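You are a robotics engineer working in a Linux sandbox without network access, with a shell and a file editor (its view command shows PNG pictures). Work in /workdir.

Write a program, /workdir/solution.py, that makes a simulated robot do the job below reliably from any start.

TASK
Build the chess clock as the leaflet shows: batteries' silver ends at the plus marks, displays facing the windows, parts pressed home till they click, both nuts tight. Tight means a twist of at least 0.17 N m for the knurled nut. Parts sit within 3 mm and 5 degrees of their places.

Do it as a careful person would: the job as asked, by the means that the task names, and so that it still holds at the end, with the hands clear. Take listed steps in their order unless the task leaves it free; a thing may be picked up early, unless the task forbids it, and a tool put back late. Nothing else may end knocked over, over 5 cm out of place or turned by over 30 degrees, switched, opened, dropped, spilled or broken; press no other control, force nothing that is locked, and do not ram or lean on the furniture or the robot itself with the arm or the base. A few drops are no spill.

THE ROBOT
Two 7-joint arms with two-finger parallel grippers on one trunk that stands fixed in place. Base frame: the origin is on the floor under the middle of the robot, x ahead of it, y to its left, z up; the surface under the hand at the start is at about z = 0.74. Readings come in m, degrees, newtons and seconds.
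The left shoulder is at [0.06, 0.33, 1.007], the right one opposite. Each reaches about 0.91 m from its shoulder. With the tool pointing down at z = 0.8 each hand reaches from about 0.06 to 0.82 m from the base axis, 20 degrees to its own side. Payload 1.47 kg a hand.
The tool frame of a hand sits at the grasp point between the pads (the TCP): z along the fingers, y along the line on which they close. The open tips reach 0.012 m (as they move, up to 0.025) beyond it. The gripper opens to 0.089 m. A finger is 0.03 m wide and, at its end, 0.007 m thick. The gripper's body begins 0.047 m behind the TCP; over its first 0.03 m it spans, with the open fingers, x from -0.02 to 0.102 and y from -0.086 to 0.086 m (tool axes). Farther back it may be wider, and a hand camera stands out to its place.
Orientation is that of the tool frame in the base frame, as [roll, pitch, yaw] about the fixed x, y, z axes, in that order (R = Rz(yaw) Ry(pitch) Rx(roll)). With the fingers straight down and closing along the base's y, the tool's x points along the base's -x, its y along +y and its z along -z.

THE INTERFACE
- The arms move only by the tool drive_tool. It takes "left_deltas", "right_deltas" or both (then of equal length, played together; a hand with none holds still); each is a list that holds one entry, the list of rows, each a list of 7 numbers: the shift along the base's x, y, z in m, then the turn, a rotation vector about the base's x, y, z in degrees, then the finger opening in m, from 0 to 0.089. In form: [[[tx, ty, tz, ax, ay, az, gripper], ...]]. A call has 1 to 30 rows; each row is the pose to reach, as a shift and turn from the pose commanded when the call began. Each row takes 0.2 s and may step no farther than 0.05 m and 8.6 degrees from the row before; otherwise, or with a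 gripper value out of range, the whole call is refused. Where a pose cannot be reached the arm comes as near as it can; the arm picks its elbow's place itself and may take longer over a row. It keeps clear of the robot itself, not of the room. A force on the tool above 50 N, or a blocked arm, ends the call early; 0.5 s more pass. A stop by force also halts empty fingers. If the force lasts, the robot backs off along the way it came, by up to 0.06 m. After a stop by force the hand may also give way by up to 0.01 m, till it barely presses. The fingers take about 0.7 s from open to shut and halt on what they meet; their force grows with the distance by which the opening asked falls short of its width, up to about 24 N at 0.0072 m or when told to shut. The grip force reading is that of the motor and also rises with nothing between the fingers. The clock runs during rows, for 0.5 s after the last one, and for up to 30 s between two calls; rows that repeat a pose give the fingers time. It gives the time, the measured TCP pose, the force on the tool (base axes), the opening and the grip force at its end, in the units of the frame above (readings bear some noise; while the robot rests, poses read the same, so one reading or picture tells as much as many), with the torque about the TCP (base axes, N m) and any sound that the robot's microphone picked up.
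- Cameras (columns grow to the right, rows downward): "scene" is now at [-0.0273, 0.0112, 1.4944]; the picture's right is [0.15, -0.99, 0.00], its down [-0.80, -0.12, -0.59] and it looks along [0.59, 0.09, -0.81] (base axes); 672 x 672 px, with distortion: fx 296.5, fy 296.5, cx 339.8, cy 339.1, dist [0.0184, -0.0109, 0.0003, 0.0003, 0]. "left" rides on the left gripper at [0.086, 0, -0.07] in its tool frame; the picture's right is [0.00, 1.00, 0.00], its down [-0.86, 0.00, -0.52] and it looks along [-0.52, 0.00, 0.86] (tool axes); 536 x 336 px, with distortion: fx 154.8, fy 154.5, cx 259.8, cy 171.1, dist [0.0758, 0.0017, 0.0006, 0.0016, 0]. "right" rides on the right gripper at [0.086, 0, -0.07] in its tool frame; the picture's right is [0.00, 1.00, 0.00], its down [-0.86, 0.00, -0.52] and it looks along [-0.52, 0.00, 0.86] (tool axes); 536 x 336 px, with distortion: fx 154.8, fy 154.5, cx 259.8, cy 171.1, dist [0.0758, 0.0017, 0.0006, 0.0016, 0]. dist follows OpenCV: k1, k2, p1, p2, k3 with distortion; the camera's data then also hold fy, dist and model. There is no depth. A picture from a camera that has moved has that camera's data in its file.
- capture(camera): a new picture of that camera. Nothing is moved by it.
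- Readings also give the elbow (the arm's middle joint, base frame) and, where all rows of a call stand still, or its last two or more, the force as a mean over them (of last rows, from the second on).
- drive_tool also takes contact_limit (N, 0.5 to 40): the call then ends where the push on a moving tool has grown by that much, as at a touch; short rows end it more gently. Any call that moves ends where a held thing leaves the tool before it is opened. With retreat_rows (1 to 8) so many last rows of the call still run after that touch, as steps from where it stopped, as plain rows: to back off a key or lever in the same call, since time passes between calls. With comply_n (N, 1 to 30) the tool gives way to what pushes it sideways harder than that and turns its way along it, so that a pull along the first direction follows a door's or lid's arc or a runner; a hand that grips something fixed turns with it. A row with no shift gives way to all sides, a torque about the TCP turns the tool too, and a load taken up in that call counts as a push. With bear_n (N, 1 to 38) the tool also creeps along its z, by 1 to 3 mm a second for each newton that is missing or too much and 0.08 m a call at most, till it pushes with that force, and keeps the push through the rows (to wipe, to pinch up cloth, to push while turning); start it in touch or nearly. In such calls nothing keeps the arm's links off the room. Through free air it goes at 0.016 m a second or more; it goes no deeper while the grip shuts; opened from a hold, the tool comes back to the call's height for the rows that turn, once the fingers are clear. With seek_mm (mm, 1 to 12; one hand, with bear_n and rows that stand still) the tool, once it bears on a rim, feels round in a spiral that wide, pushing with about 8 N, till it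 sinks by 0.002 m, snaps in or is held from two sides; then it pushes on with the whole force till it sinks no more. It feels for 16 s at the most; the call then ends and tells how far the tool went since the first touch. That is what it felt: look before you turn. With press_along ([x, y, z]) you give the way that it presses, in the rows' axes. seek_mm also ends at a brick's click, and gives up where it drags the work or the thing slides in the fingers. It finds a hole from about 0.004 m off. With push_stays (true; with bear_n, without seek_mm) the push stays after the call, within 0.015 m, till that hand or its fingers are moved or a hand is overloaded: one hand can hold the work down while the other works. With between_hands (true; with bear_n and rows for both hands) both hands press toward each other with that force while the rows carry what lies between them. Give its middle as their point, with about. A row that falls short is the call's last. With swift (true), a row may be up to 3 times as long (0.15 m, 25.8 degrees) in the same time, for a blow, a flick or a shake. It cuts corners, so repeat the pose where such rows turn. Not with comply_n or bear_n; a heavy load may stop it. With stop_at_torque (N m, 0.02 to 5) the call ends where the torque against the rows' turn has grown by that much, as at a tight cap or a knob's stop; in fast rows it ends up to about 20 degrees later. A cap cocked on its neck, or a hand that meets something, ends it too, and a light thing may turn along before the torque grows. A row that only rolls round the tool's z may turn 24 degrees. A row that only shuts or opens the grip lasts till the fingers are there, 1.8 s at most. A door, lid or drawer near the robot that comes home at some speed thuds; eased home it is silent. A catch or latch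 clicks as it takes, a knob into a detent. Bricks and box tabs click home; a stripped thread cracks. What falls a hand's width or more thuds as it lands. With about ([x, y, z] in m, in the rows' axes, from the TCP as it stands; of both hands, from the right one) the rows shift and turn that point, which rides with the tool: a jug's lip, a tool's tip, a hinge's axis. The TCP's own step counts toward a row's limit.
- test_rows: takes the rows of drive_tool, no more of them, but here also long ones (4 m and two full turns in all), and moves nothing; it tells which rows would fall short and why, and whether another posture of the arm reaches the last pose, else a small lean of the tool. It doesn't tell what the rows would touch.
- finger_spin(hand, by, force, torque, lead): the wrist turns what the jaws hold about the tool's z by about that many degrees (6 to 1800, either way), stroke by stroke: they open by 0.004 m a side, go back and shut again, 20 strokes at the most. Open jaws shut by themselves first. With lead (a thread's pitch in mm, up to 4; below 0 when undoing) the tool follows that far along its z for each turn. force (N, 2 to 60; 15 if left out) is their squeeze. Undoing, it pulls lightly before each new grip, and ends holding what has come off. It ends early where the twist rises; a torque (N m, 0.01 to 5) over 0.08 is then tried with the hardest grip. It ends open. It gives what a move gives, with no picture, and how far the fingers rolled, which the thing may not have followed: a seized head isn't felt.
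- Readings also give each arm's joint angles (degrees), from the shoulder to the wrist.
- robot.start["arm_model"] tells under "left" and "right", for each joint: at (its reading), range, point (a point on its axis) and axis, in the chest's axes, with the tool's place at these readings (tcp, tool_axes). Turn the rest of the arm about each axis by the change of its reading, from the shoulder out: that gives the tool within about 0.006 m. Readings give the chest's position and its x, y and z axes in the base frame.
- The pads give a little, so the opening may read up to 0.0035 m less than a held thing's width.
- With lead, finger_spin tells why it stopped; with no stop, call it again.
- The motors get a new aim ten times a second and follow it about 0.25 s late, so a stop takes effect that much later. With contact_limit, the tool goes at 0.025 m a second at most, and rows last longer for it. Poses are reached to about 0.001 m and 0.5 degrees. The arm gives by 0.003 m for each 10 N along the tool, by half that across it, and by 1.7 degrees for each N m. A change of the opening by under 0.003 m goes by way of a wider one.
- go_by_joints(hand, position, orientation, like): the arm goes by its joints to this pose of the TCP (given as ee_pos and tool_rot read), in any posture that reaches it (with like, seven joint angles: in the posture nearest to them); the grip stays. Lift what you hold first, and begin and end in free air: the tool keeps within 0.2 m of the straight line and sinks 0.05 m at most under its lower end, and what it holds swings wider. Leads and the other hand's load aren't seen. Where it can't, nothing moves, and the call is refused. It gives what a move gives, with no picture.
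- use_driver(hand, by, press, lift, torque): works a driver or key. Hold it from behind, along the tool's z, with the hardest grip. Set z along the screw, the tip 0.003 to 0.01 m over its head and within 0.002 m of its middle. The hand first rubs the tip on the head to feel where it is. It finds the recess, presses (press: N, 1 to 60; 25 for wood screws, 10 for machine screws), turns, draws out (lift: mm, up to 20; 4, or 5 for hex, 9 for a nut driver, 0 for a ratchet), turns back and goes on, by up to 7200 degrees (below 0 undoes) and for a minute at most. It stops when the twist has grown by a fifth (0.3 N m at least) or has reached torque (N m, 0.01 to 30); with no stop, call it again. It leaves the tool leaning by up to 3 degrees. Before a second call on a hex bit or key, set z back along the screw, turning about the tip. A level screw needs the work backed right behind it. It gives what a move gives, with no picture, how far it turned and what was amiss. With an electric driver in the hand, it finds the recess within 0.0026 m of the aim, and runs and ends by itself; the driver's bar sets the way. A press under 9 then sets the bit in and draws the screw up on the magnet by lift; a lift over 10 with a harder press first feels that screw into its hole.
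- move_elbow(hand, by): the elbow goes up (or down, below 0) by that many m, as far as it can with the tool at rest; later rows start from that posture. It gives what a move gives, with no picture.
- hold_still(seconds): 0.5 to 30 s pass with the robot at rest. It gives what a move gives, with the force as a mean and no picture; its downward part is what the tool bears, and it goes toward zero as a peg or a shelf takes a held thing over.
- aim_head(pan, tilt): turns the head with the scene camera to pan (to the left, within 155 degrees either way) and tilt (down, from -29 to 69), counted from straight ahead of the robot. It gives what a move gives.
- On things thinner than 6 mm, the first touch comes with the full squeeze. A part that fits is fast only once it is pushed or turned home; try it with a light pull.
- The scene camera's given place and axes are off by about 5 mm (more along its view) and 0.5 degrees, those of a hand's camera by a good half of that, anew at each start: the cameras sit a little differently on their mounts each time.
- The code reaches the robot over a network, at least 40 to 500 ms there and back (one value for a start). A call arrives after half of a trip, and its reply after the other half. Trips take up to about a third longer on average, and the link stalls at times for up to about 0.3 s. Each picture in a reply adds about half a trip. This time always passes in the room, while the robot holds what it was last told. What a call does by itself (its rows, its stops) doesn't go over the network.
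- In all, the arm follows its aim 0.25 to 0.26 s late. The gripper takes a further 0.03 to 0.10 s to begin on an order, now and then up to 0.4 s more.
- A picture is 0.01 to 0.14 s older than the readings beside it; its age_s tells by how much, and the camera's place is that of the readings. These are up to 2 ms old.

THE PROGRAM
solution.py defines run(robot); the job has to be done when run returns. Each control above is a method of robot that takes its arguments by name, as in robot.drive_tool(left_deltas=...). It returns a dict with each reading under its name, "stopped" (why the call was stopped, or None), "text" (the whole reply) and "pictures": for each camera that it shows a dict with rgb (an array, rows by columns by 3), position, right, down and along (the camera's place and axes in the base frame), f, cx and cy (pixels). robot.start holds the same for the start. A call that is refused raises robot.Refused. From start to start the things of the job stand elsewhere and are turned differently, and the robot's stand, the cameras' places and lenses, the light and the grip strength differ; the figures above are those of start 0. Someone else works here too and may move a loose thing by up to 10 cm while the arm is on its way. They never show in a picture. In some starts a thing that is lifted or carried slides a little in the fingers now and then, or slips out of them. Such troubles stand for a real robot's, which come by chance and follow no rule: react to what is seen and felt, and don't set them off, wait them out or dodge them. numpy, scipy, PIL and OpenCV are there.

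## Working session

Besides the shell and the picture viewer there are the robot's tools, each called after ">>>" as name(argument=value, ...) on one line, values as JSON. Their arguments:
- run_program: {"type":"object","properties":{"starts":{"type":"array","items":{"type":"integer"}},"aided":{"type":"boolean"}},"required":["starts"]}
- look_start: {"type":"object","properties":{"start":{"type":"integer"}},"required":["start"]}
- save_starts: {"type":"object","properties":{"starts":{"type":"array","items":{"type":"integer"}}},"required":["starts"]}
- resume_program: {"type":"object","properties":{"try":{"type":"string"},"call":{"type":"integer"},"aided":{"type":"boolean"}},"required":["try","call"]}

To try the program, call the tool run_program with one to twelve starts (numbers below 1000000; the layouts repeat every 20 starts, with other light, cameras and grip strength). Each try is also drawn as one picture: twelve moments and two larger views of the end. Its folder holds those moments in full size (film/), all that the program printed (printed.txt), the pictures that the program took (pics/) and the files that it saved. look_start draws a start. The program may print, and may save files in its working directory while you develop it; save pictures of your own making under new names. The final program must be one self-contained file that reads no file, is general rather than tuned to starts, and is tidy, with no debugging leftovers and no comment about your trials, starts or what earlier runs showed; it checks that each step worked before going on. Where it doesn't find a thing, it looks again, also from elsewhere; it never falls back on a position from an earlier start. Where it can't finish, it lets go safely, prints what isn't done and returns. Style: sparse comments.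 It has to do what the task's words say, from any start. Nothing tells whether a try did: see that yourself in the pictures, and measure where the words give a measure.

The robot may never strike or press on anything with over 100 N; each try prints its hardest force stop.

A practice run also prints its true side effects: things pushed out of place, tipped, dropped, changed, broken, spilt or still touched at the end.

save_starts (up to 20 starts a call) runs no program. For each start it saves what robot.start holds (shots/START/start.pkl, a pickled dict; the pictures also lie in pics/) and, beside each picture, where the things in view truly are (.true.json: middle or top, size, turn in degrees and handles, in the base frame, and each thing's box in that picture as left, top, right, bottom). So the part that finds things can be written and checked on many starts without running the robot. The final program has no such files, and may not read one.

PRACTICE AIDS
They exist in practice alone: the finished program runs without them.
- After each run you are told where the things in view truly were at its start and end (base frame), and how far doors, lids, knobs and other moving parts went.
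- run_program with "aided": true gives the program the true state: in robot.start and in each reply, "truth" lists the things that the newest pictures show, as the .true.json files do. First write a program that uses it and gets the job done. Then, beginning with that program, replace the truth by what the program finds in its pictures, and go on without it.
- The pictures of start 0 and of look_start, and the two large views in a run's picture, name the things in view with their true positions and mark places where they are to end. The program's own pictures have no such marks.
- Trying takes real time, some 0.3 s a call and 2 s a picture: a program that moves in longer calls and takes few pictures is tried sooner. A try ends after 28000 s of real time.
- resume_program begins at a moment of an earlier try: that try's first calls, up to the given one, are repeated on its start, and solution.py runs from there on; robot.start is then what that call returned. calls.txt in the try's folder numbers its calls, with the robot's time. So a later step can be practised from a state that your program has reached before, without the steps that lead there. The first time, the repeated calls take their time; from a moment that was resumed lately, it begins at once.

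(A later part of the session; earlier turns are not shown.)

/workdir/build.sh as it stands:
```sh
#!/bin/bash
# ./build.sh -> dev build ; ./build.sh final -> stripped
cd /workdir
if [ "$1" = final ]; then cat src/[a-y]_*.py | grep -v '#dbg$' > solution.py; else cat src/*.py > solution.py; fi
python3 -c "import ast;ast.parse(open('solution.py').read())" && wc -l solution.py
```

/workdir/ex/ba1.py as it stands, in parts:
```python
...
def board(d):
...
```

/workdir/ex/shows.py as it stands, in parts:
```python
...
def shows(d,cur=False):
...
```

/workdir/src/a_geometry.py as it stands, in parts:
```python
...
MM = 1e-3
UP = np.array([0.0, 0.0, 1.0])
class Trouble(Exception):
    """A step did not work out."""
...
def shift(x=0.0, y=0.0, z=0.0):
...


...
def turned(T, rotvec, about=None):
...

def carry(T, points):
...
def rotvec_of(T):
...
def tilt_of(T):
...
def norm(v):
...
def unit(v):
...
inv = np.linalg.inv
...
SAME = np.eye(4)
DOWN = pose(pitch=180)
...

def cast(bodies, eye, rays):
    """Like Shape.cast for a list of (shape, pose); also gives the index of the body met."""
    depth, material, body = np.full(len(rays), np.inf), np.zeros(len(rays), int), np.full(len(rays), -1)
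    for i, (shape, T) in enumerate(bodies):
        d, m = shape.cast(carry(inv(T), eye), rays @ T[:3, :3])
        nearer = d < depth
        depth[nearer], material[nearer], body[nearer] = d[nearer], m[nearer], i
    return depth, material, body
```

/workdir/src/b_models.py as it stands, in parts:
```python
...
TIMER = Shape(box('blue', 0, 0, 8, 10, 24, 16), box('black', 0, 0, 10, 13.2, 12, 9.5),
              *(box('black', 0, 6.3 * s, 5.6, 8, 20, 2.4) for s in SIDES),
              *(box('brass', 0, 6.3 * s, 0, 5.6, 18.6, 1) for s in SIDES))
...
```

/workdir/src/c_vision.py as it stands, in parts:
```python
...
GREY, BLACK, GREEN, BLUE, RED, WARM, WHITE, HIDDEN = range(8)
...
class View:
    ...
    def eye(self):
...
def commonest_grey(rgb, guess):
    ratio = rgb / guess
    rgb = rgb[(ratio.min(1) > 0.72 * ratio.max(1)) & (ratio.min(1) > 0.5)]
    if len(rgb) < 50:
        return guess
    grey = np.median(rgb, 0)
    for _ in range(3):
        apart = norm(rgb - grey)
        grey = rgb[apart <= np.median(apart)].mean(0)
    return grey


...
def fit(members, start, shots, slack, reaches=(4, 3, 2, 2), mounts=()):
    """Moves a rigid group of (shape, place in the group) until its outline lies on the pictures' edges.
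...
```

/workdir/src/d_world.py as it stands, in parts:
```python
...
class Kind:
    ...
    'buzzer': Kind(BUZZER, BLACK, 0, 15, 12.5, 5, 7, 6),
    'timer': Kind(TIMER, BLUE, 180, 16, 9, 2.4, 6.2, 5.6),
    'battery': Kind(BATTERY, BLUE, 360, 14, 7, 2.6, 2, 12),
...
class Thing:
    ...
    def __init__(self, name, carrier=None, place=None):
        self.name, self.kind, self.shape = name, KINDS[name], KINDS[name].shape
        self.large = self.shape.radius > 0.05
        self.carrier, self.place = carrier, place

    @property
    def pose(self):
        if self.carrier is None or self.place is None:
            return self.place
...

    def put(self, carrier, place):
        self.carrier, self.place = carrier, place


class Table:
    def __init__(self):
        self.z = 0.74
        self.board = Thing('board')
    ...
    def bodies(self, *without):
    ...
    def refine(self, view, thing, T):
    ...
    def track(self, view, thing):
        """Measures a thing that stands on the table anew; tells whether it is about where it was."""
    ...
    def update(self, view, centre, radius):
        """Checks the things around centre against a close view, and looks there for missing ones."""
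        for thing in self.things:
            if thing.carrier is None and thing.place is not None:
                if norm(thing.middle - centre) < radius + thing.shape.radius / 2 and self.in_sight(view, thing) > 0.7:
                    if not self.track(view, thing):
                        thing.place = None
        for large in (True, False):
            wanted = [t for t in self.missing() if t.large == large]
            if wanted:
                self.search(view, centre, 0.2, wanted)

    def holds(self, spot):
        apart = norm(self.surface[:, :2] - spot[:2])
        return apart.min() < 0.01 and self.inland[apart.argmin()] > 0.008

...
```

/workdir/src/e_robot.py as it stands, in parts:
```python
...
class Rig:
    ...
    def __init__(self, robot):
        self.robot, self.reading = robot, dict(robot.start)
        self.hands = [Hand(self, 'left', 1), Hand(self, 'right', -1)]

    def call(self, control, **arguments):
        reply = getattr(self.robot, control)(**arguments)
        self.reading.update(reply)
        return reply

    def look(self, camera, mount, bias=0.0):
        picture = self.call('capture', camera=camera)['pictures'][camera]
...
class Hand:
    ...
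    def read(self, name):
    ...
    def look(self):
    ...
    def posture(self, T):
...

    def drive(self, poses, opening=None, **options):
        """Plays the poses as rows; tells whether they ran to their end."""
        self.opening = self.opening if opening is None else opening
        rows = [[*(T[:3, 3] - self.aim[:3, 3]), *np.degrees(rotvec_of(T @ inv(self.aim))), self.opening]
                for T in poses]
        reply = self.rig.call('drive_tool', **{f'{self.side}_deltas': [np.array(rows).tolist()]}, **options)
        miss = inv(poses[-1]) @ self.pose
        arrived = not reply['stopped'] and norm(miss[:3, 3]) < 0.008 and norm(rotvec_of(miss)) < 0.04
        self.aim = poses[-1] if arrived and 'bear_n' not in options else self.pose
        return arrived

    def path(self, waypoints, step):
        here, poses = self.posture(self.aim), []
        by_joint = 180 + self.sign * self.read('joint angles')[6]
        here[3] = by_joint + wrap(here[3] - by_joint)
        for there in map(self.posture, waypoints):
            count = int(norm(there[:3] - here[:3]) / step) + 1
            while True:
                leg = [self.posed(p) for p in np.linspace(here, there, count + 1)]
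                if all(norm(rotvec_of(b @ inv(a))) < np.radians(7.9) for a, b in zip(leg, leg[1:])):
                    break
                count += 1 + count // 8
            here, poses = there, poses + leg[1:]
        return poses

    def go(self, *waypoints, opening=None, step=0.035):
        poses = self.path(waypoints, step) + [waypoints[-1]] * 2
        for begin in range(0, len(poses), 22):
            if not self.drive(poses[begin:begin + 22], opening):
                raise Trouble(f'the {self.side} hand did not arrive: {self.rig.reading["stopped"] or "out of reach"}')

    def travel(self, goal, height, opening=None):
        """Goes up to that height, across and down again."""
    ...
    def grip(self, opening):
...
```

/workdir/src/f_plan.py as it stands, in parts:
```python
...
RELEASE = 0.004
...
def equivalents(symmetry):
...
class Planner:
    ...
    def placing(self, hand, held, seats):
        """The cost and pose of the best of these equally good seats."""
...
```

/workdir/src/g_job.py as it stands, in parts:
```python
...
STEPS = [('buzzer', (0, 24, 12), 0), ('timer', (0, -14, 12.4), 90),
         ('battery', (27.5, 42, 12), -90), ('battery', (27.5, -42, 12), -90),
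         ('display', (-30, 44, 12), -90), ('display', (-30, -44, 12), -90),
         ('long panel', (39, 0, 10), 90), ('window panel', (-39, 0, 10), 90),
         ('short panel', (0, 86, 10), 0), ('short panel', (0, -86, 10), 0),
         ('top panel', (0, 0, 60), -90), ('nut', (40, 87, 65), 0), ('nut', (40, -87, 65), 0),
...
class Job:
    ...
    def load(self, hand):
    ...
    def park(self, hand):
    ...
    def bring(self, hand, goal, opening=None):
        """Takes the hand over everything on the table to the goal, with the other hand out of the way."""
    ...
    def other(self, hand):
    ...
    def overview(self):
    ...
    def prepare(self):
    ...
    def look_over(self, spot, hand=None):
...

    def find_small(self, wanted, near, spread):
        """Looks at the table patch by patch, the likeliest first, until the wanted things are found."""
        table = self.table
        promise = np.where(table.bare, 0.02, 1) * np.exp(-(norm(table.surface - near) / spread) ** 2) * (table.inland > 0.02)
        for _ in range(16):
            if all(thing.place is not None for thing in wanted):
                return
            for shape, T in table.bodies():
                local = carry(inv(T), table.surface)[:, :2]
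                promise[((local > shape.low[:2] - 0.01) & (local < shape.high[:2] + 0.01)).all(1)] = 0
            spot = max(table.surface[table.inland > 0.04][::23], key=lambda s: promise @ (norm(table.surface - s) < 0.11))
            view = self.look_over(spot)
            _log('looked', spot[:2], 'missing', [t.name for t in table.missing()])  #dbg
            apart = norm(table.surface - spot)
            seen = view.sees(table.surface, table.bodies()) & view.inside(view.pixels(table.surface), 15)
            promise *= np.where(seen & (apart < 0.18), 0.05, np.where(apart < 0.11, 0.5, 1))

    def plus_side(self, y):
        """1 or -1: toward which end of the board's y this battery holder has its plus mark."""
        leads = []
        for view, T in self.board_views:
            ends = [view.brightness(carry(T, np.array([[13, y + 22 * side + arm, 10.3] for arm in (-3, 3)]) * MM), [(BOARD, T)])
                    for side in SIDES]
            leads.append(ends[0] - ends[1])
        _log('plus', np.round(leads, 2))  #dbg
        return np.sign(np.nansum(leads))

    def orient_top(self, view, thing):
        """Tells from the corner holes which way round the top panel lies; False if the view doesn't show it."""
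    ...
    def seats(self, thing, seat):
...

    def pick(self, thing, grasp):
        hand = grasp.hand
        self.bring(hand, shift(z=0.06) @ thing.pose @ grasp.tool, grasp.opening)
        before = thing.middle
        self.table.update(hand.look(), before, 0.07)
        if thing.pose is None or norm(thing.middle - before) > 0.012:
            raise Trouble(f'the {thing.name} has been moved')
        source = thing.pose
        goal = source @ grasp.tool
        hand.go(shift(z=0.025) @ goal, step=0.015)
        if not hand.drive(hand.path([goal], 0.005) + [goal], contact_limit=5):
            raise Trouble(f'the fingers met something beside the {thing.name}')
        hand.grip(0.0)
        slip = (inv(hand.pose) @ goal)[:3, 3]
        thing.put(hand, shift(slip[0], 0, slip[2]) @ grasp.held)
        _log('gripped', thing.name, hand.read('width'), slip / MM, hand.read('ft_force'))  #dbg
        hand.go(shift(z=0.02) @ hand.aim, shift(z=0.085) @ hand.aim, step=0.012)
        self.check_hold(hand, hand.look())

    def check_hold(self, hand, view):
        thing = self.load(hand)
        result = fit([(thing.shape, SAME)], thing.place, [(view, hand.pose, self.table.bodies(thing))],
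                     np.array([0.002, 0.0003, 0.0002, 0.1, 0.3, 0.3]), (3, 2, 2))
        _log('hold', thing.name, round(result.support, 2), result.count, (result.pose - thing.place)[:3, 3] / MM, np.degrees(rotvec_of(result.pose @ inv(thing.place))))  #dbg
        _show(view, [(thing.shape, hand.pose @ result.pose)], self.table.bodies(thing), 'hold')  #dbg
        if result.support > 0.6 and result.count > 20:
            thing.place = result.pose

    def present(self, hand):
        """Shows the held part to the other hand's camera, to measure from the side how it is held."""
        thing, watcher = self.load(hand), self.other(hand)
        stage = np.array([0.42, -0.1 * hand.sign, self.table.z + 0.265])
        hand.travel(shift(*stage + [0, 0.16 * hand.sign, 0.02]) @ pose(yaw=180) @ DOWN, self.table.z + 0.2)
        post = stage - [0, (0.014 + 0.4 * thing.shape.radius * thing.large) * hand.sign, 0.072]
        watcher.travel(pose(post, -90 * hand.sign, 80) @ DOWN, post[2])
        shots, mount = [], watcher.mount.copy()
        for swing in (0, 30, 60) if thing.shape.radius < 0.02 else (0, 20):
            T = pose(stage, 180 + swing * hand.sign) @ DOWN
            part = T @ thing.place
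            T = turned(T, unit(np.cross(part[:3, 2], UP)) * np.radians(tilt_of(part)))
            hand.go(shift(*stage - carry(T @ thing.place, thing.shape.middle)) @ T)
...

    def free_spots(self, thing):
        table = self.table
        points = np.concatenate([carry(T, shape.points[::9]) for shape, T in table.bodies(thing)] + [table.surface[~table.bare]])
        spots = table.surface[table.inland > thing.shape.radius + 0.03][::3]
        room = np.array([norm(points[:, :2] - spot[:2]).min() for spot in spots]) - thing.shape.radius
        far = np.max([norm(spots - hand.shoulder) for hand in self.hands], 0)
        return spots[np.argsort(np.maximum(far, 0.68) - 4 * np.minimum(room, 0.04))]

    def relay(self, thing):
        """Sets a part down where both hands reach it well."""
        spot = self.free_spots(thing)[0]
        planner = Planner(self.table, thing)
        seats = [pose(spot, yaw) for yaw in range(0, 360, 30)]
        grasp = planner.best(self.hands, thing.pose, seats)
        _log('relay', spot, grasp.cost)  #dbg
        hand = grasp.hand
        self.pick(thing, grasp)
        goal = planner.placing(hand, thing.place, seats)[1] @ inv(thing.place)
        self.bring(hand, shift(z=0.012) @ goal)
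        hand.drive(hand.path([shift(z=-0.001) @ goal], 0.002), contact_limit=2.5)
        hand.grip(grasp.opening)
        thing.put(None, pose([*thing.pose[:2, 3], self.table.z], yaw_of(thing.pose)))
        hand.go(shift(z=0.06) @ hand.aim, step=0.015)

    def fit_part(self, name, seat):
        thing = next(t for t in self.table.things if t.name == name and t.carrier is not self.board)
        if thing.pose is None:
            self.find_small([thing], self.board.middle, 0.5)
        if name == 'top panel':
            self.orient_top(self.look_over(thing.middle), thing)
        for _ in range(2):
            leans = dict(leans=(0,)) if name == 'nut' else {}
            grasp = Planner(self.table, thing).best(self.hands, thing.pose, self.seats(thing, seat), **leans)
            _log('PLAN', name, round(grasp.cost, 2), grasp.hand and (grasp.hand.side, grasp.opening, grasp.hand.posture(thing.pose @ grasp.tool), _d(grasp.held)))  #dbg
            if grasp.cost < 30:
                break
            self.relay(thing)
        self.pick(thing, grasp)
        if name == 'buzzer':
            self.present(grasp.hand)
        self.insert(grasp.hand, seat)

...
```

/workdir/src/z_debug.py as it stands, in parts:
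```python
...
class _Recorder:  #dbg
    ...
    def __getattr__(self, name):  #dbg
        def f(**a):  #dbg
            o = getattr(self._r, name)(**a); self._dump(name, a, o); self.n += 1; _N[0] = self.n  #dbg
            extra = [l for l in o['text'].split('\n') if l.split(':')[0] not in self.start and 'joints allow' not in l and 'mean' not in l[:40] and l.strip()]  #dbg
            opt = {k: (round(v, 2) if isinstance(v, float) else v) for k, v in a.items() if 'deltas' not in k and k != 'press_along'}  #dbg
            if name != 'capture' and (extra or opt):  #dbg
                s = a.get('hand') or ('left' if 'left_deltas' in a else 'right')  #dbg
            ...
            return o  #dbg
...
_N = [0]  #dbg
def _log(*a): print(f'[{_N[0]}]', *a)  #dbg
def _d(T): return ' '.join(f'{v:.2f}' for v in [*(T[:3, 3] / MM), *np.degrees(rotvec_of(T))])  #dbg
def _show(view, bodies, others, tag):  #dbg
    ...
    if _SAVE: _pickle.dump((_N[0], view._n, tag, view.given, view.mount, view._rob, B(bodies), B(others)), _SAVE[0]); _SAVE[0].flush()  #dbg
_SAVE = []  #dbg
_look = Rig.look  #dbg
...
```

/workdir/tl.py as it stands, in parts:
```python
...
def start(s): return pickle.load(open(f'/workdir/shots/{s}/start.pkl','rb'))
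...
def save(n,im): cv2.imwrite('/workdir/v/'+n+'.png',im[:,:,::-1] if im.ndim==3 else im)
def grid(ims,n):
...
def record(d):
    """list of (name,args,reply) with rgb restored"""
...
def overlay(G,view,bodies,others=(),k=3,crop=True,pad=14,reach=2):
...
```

```bash
cd /workdir && export OMP_NUM_THREADS=1 && cat > ex/t_fing.py <<'E'
import sys;sys.path[:0]=['/workdir','/workdir/ex']
import tl,numpy as np,cv2,shows
np.set_printoptions(precision=2,suppress=True,linewidth=200)
ims=[]
for s in (0,8,15):
    G,out=shows.shows(f'keep/010/010_start{s}')
    seen=set();res={0:[],1:[]}
    for n,tag,v,b,o,names in out:
        if n in seen or tag=='shown' or v.image.shape[0]>400:continue
        seen.add(n)
        h=int(np.argmin([np.linalg.norm(T[:3,3]-v.eye) for _,T in v.robot]))
        g,T=v.robot[h];v.robot=[]
        w=abs(g.centre[3,1])*2e3-7.2
        F=G['Shape'](*[('black',-1,c*1e3,hh*2e3) for c,hh in zip(g.centre[[3,4,8,9]],g.half[[3,4,8,9]])])
        rest=G['Shape'](*[('black',-1,c*1e3,hh*2e3) for c,hh in zip(g.centre[[5,6,7,10,11,12]],g.half[[5,6,7,10,11,12]])])
        r=G['fit']([(F,np.eye(4))],np.eye(4),[(v,T,b+o+[(rest,T)])],np.array([.002,.002,0,0,0,0]),(3,2,2))
        res[h].append((round(w),*(r.pose[:2,3]*1e3).round(1).tolist(),round(float(r.support),1)))
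        if s==15 and n in(57,62,97,121,141,159):ims.append(tl.overlay(G,v,[(F,T@r.pose)],b+o+[(rest,T)],k=4,pad=5))
    for h in res:print(s,h,res[h][:40:3])
tl.save('a',tl.grid(ims,3))
E
python3 ex/t_fing.py
```

```text
0 0 [(0, -1.7, -0.3, 0.4), (0, -1.6, -0.1, 0.4), (0, -1.3, -0.2, 0.5), (30, -0.1, 0.2, 0.8), (14, -1.5, 0.0, 0.6), (14, -1.6, 0.0, 0.7), (23, -0.2, -0.2, 0.7), (7, -1.9, -0.2, 0.7), (23, -0.2, -0.3, 0.8), (7, -1.6, -0.0, 0.6), (4, -1.9, -0.2, 0.7), (20, -0.2, 0.3, 0.8), (4, -1.2, -0.4, 0.8), (4, -1.1, 0.3, 0.7)]
0 1 [(0, -2.0, 0.1, 0.3), (16, -1.4, 0.1, 0.7)]
8 0 [(0, -2.2, -0.2, 0.4), (0, -2.6, 0.1, 0.4), (0, -2.5, 0.3, 0.3)]
8 1 [(0, -1.1, -0.0, 0.3), (15, -2.2, 0.3, 0.5), (32, 0.1, 0.1, 0.9), (0, -0.6, 0.3, 0.3), (0, -1.2, 0.1, 0.4)]
15 0 [(0, -0.2, -0.5, 0.3), (0, -1.9, -0.1, 0.3), (14, -1.2, 0.1, 0.7), (7, -1.2, -0.0, 0.7), (23, 0.1, 0.1, 0.8), (7, -0.7, 0.4, 0.3), (7, -1.1, 0.4, 0.4), (4, -1.3, 0.1, 0.7)]
15 1 [(0, -0.9, 0.2, 0.5), (15, -2.2, 0.9, 0.7), (32, -1.7, 0.9, 0.8), (16, -2.5, 0.7, 0.8), (30, -0.1, 0.1, 0.9), (14, -2.3, 0.4, 0.6), (0, -1.6, 0.2, 0.5), (0, -1.0, 0.3, 0.5)]
```

View /workdir/v/a.png

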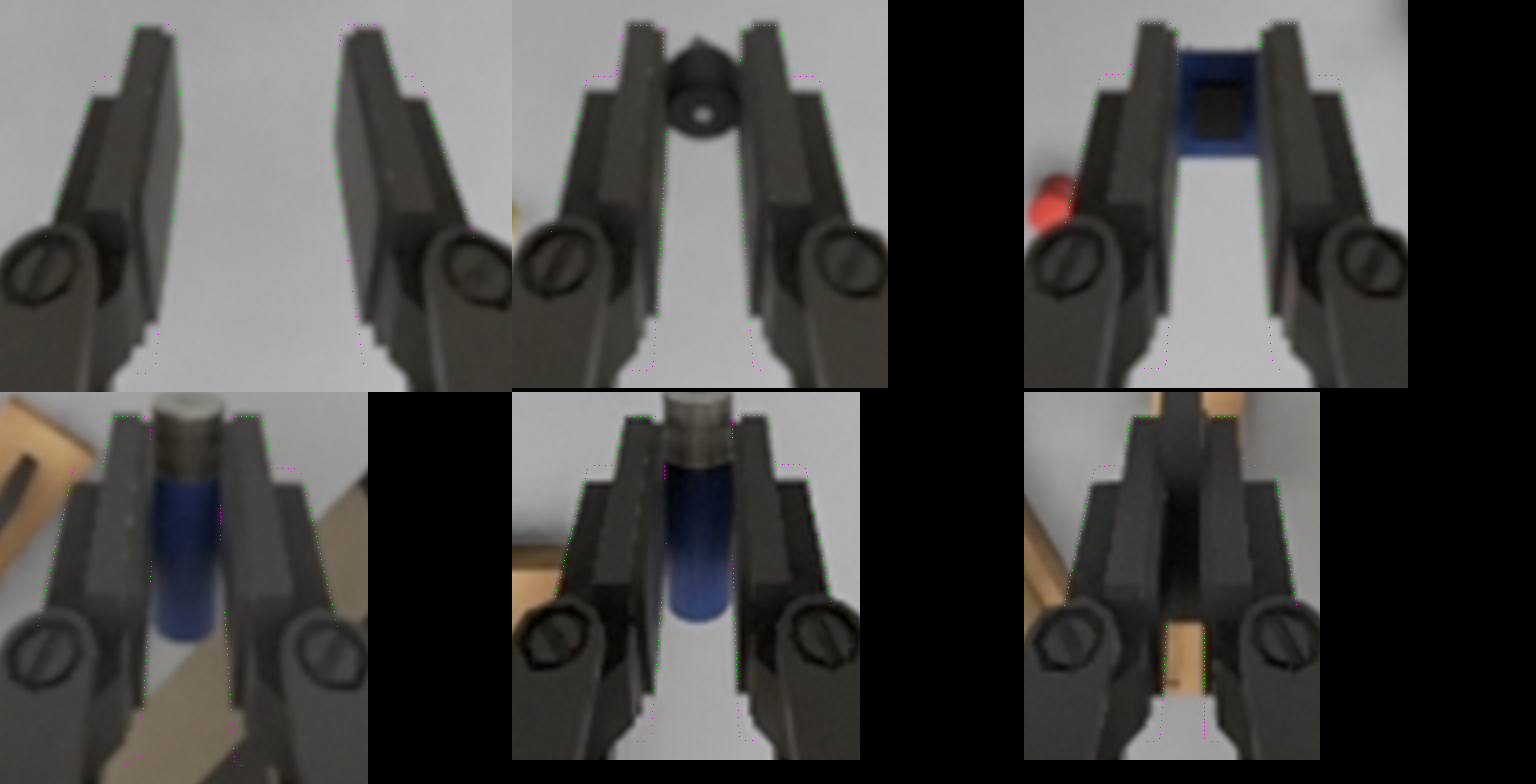

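```bash
cd /workdir
python3 - <<'E'
import re
p='src/e_robot.py';s=open(p).read()
a=s.index('    def drive(self');b=s.index('    def path(self')
s=s[:a]+'''    def drive(self, poses, opening=None, **options):
        """Plays the poses as rows; gives the reason if they did not run to their end."""
        self.opening = self.opening if opening is None else opening
        rows = [[*(T[:3, 3] - self.aim[:3, 3]), *np.degrees(rotvec_of(T @ inv(self.aim))), self.opening]
                for T in poses]
        reply = self.rig.call('drive_tool', **{f'{self.side}_deltas': [np.array(rows).tolist()]}, **options)
        fell_short = 'out of reach' in reply['text']
        self.aim = self.pose if reply['stopped'] or fell_short or 'bear_n' in options else poses[-1]
        if fell_short and norm((self.pose - poses[-1])[:3, 3]) > 0.008:
            return 'out of reach'
        return reply['stopped']

'''+s[b:]
s=s.replace('''            if not self.drive(poses[begin:begin + 22], opening):
                raise Trouble(f'the {self.side} hand did not arrive: {self.rig.reading["stopped"] or "out of reach"}')
''','''            stopped = self.drive(poses[begin:begin + 22], opening)
            if stopped:
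                raise Trouble(f'the {self.side} hand did not arrive: {stopped}')

    def settle(self, goal, tolerance=0.0007):
        """Creeps up on the goal until the measured pose agrees with it."""
        for attempt in range(7):
            self.go(shift(z=0.002) @ goal, goal, step=0.012)
            error = self.pose - goal
            turn = rotvec_of(self.pose @ inv(goal))
            if attempt and norm(error[:3, 3] * (1, 1, 0.5)) < tolerance and norm(turn) < 8 * tolerance:
                break
            if attempt:
                self.aim = shift(*0.6 * error[:3, 3]) @ turned(goal, 0.6 * turn)
        _log('  settled', attempt, (error[:3, 3] / MM).round(1), np.degrees(turn).round(2))  #dbg

    def lower(self, distance, limit, step):
        """Goes down until the push reaches the limit; tells whether it did."""
        goal = shift(z=-distance) @ self.aim
        return bool(self.drive(self.path([goal], max(step, distance / 27)) + [goal] * 2, contact_limit=limit))

    def rise(self, distance):
        self.go(shift(z=min(distance / 2, 0.01)) @ self.aim, shift(z=distance) @ self.aim, step=0.012)
''')
s=s.replace('''        self.reading.update(reply)
        return reply''','''        self.reading.update(reply)
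        self.clicks += any(line.startswith('heard') and ('snap' in line or 'click' in line)
                           for line in reply['text'].splitlines())
        return reply''').replace("self.robot, self.reading = robot, dict(robot.start)","self.robot, self.reading, self.clicks = robot, dict(robot.start), 0")
open(p,'w').write(s)

p='src/d_world.py';s=open(p).read()
s=s.replace("Kind(TIMER, BLUE, 180, 16, 9, 2.4, 6.2, 5.6)","Kind(TIMER, BLUE, 180, 16, 9, 3, 5.8, 5.6, (6.5, -6.5))")
s=s.replace("""        self.carrier, self.place = carrier, place

    @property
    def pose""","""        self.carrier, self.place = carrier, place
        self.last_seen = None

    @property
    def pose""")
s=s.replace("""    def put(self, carrier, place):
        self.carrier, self.place = carrier, place
""","""    def put(self, carrier, place):
        self.carrier, self.place = carrier, place

    def lose(self):
        self.last_seen = self.middle
        self.put(None, None)
""")
s=s.replace("""                        thing.place = None
        for large""","""                        thing.lose()
        for large""")
open(p,'w').write(s)

p='src/g_job.py';s=open(p).read()
s=s.replace("[[13, y + 22 * side + arm, 10.3] for arm in (-3, 3)]","[[13 + arm, y + 22 * side, 10.3] for arm in (-3, 3)]")
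a=s.index('    def pick(self');b=s.index('    def free_spots')
s=s[:a]+'''    def pick(self, thing, grasp):
        hand, root = grasp.hand, thing.carrier or thing
        self.bring(hand, shift(z=0.06) @ thing.pose @ grasp.tool, grasp.opening)
        before = thing.pose
        self.table.update(hand.look(), thing.middle, 0.07)
        if thing.pose is None or apart(thing.shape, before, thing.pose) > 0.012:
            raise Trouble('it is not where it was')
        goal = thing.pose @ grasp.tool
        hand.settle(shift(z=0.022) @ goal)
        blocked = hand.lower(0.022, 5, 0.004)
        result = self.table.refine(hand.look(), root, root.pose)
        _log('  between', round(result.support, 2), result.count, _d(inv(root.pose) @ result.pose))  #dbg
        if blocked or result.support < 0.45:
            raise Trouble('it is not between the fingers')
        if abs(hand.pose[2, 3] - goal[2, 3]) > 0.0007:
            hand.settle(goal)
        hand.grip(0.0)
        slip = (inv(hand.pose) @ goal)[:3, 3]
        _log('gripped', thing.name, hand.read('width'), slip / MM, hand.read('ft_force'))  #dbg
        if abs(hand.read('width') - thing.kind.width * MM) > 0.0025:
            hand.grip(grasp.opening)
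            raise Trouble('the fingers did not close on it')
        thing.put(hand, shift(slip[0], 0, slip[2]) @ grasp.held)
        hand.rise(0.085)

    def check_hold(self, hand, view):
        """Measures where the part is between the fingers; tells whether it is about where it was."""
        thing = self.load(hand)
        if hand.read('width') < thing.kind.width * MM - 0.0025:
            raise Trouble('it has left the fingers')
        result = fit([(thing.shape, SAME)], thing.place, [(view, hand.pose, self.table.bodies(thing))],
                     np.array([0.001, 0.001, 0.0006, 0.1, 0.3, 0.4]), (4, 3, 2, 2))
        _log('hold', thing.name, round(result.support, 2), result.count, ((result.pose - thing.place)[:3, 3] / MM).round(1), np.degrees(rotvec_of(result.pose @ inv(thing.place))).round(2), _true(thing.name, carry(hand.pose @ result.pose, thing.shape.middle), hand.pose))  #dbg
        _show(view, [(thing.shape, hand.pose @ result.pose)], self.table.bodies(thing), 'hold')  #dbg
        steady = result.support > 0.5 and apart(thing.shape, thing.place, result.pose) < 0.0018
        if result.support > 0.6 and result.count > 30:
            thing.place = result.pose
        return steady

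    def present(self, hand):
        """Shows the held part to the other hand's camera, to measure from the side how it is held."""
        thing, watcher = self.load(hand), self.other(hand)
        stage = np.array([0.42, -0.1 * hand.sign, self.table.z + 0.265])
        swings = (60, 90, 115) if thing.shape.radius < 0.025 else (0, 25)
        self.park(watcher)
        hand.travel(pose(stage + [0, 0.16 * hand.sign, 0.02], 180 + swings[0] * hand.sign) @ DOWN, self.table.z + 0.2)
        post = stage - [0, (0.014 + 0.4 * thing.shape.radius * thing.large) * hand.sign, 0.072]
        watcher.travel(pose(post, -90 * hand.sign, 80) @ DOWN, post[2])
        shots = []
        for swing in swings:
            T = pose(stage, 180 + swing * hand.sign) @ DOWN
            part = T @ thing.place
            T = turned(T, unit(np.cross(part[:3, 2], UP)) * np.radians(tilt_of(part)))
            hand.go(shift(*stage - carry(T @ thing.place, thing.shape.middle)) @ T)
            shots.append((watcher.look(), hand.pose, []))
        results = []
        for yaw in range(0, 90, 15) if thing.name == 'buzzer' else (0,):
            results.append(fit([(thing.shape, SAME)], thing.place @ pose(yaw=yaw), shots,
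                               np.array([0.003, 0.001, 0.003, 0.5, 5, 20 if thing.name == 'buzzer' else 0.5]), (6, 4, 3, 2, 2)))
            r = results[-1]; _log('  shown', round(r.support, 3), r.count, _d(inv(thing.place) @ r.pose))  #dbg
        best = max(results, key=lambda r: r.support)
        for v, F, _ in shots: _show(v, [(thing.shape, F @ best.pose)], [], 'shown')  #dbg
        if best.support > 0.5:
            thing.place = best.pose
        hand.go(shift(y=0.12 * hand.sign) @ hand.aim)
        self.park(watcher)

    def align(self, hand, seat):
        """Brings the held part to just above its seat."""
        thing = self.load(hand)
        depth = thing.kind.depth * MM

        def above(height):
            return shift(z=height) @ self.board.pose @ seat @ inv(thing.place)

        self.bring(hand, above(max(depth + 0.02, 0.085 - seat[2, 3])))
        for height in (0.008, 0.002):
            view = hand.look()
            if not self.table.track(view, self.board):
                self.board.lose()
                raise Trouble('the board is not where it was')
            self.check_hold(hand, view)
            hand.go(above(depth + height + 0.001), step=0.012)
        hand.settle(above(depth + 0.002), 0.0005)

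    def gap(self, thing, seat):
        """How far the part still stands above its seat."""
        return (inv(self.board.pose @ seat) @ thing.pose)[2, 3]

    def wiggle(self, hand):
        """Rubs the part lightly around on its seat's rim."""
        part = self.load(hand).pose
        rows = []
        for t in np.linspace(0, 1, 29)[1:]:
            size = min(1, 5 * t, 5 * (1 - t))
            move = size * np.array([0.001 * np.sin(9 * np.pi * t), 0.0015 * np.sin(7 * np.pi * t), 0])
            rows.append(part @ pose(move, 0.4 * size * np.sin(4 * np.pi * t)) @ inv(part) @ hand.aim)
        hand.drive(rows, bear_n=2.5, press_along=[0, 0, -1])

    def insert(self, hand, seat):
        thing = self.load(hand)
        depth, clicks = thing.kind.depth * MM, self.rig.clicks
        turns = equivalents(90 if thing.name == 'buzzer' else thing.kind.symmetry)
        seat = inv(self.board.pose) @ Planner(self.table, thing).placing(hand, thing.place, [self.board.pose @ seat @ t for t in turns])[1]
        _e = lambda tag: _log(tag, _d(inv(self.board.pose @ seat) @ thing.pose))  #dbg
        self.align(hand, seat)
        _e('hover')  #dbg
        if 'panel' in thing.name:
            hand.lower(0.008, 2.5, 0.0006)
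            _e('touch')  #dbg
            if self.gap(thing, seat) > depth - 0.004:
                self.wiggle(hand)
                _e('wiggle')  #dbg
            if self.gap(thing, seat) > depth - 0.004 or not self.check_hold(hand, hand.look()):
                raise Trouble('it did not enter')
            hand.lower(self.gap(thing, seat) + 0.005, 10, 0.003)
            _e('push')  #dbg
            if self.gap(thing, seat) > 0.002:
                raise Trouble('it sticks')
        else:
            hand.drive([hand.aim] * 3, bear_n=8 if thing.name == 'nut' else 14, seek_mm=3, press_along=[0, 0, -1])
            _e('seek')  #dbg
            if thing.name == 'nut':
                for _ in range(4):
                    reply = self.rig.call('finger_spin', hand=hand.side, by=1500, lead=1.0, torque=0.22)
                    hand.aim = hand.pose
                    _e('spin')  #dbg
                    self.table.track(hand.look(), self.board)
                    _log('   nut', _true('nut', thing.middle, SAME))  #dbg
                    if 'twist' in reply['text'] or 'torque' in reply['text'].splitlines()[-1]:
                        break
            elif self.rig.clicks == clicks:
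                if self.gap(thing, seat) < depth - 0.002:
                    hand.lower(self.gap(thing, seat) + 0.009, 20, 0.001)
                    _e('push')  #dbg
                if self.rig.clicks == clicks and self.gap(thing, seat) > 0.0015:
                    raise Trouble('it did not click home')
        hand.grip(thing.kind.width * MM + RELEASE)
        thing.put(self.board, seat)
        hand.rise(0.08)
        self.table.track(hand.look(), self.board)
        _log('DONE', thing.name, 'clicks', self.rig.clicks - clicks, 'board', _d(self.board.pose), _true(thing.name, thing.middle, self.board.pose))  #dbg

'''+s[b:]
a=s.index('    def fit_part')
s=s[:a]+'''    def fetch(self, thing, seat):
        if thing.name == 'top panel':
            self.orient_top(self.look_over(thing.middle), thing)
        for _ in range(2):
            leans = dict(leans=(0,)) if thing.name == 'nut' else {}
            grasp = Planner(self.table, thing).best(self.hands, thing.pose, self.seats(thing, seat), **leans)
            _log('PLAN', thing.name, round(grasp.cost, 2), grasp.hand and (grasp.hand.side, grasp.opening, grasp.hand.posture(thing.pose @ grasp.tool).round(2), _d(grasp.held)))  #dbg
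            if grasp.cost < 30:
                break
            self.relay(thing)
        self.pick(thing, grasp)

    def back_off(self):
        """Lifts the hands off the work and takes note of a part that has left them."""
        for hand in self.hands:
            thing = self.load(hand)
            if thing and hand.read('width') < 0.002:
                _log('LOST', thing.name, thing.middle)  #dbg
                thing.lose()
                hand.grip(0.004)
            if hand.pose[2, 3] < self.table.z + 0.15:
                hand.rise(self.table.z + 0.16 - hand.pose[2, 3])

    def fit_part(self, thing, seat):
        for _ in range(5):
            try:
                for lost in (self.board, thing.carrier or thing):
                    if lost.pose is None:
                        self.find_small([lost], self.board.middle if lost.last_seen is None else lost.last_seen, 0.15, 4)
                        if lost.pose is None:
                            return False
                fresh = thing.carrier not in self.hands
                if fresh:
                    self.fetch(thing, seat)
                hand = thing.carrier
                if not self.check_hold(hand, hand.look()) or not fresh or thing.name == 'buzzer':
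                    self.present(hand)
                self.insert(hand, seat)
                return True
            except Trouble as trouble:
                print(f'TROUBLE {thing.name}: {trouble}')
                self.back_off()
        return False

    def build(self):
        self.prepare()
        for name, at, yaw in STEPS:
            if name == 'battery':
                yaw = 90 * self.plus_side(at[1])
            thing = next(t for t in self.table.things if t.name == name and t.carrier is not self.board)
            if not self.fit_part(thing, pose(np.array(at) * MM, yaw)):
                print('NOT DONE', name)
                if thing.carrier in self.hands:
                    break
                self.table.things.remove(thing)
        self.overview()


def run(robot):
    Job(robot).build()


'''
s=s.replace("def find_small(self, wanted, near, spread):","def find_small(self, wanted, near, spread, looks=16):").replace("for _ in range(16):","for _ in range(looks):")
s=s.replace("""            apart = norm(table.surface - spot)
""","""            away = norm(table.surface - spot)
""").replace("(apart < 0.18), 0.05, np.where(apart < 0.11","(away < 0.18), 0.05, np.where(away < 0.11")
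s=s.replace("hand.drive(hand.path([shift(z=-0.001) @ goal], 0.002), contact_limit=2.5)","hand.lower(0.014, 2.5, 0.002)")
open(p,'w').write(s)

p='src/a_geometry.py';s=open(p).read()
s=s.replace('''def cast(bodies, eye, rays):''','''def apart(shape, A, B):
    """How far the shape's corners move between two poses."""
    return norm(carry(A, shape.corners) - carry(B, shape.corners)).max()


def cast(bodies, eye, rays):''')
open(p,'w').write(s)
p='src/c_vision.py';s=open(p).read()
s=s.replace("""        apart = norm(rgb - grey)
        grey = rgb[apart <= np.median(apart)].mean(0)""","""        away = norm(rgb - grey)
        grey = rgb[away <= np.median(away)].mean(0)""")
open(p,'w').write(s)
p='src/d_world.py';s=open(p).read()
s=s.replace("""        apart = norm(self.surface[:, :2] - spot[:2])
        return apart.min() < 0.01 and self.inland[apart.argmin()] > 0.008""","""        away = norm(self.surface[:, :2] - spot[:2])
        return away.min() < 0.01 and self.inland[away.argmin()] > 0.008""")
open(p,'w').write(s)

p='src/z_debug.py';s=open(p).read()
s=s.replace("self.n += 1; _N[0] = self.n  #dbg","self.n += 1; _N[0] = self.n  #dbg\n            if name == 'capture': _TRUTH[:] = o.get('truth') or []  #dbg")
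s=s.replace("_SAVE = []  #dbg","""_SAVE, _TRUTH = [], []  #dbg
def _true(name, at, frame):  #dbg
    c = [np.array(t['middle']) - at for t in _TRUTH if name.split()[-1] in t['name'] and 'middle' in t]  #dbg
    return 'true-est ' + str((min(c, key=norm) @ frame[:3, :3] / MM).round(1)) if c else ''  #dbg""")
open(p,'w').write(s)
E
python3 - <<'E'
import tl
rec=tl.record('keep/010/010_start8')
print(rec[89][2]['truth'][:2]); print(rec[89][2]['text'][:300]); print(rec[90][2]['truth'][:1])
for s in (1,3,4,5): print(s,tl.start(s)['left_ee_pos'])
E
```

```text
[{'name': 'window panel', 'centre': [0.585, 0.204, 0.769], 'size': [0.163, 0.004, 0.05], 'yaw': -74.0, 'tilt': 0, 'foot_top_z': [0.744, 0.794]}, {'name': 'long panel', 'centre': [0.633, 0.218, 0.769], 'size': [0.163, 0.004, 0.05], 'yaw': -74.0, 'tilt': 0, 'foot_top_z': [0.744, 0.794]}]
taken
[{'name': 'window panel', 'centre': [0.585, 0.204, 0.769], 'size': [0.163, 0.004, 0.05], 'yaw': -74.0, 'tilt': 0, 'foot_top_z': [0.744, 0.794]}]
1 [0.3864, 0.0633, 1.0668]
3 [0.432, 0.1663, 1.013]
4 [0.4577, 0.4605, 1.0168]
5 [0.4568, 0.0751, 1.0285]
```

```bash
cd /workdir && sed -i "s/np.array(t\['middle'\])/np.array(t['centre'])/; s/and 'middle' in t\]/and 'centre' in t]/" src/z_debug.py && ./build.sh && cat >> solution.py <<'E'

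_run2 = run
def run(robot):
    if any(abs(robot.start['left_ee_pos'][1] - y) < 0.0003 for y in (0.0633, 0.1663, 0.4605, 0.0751)): del STEPS[:10]
    _run2(robot)
E
python3 -m pyflakes solution.py 2>&1 | head
```

```text
1330 solution.py
python3.13: No module named pyflakes
```

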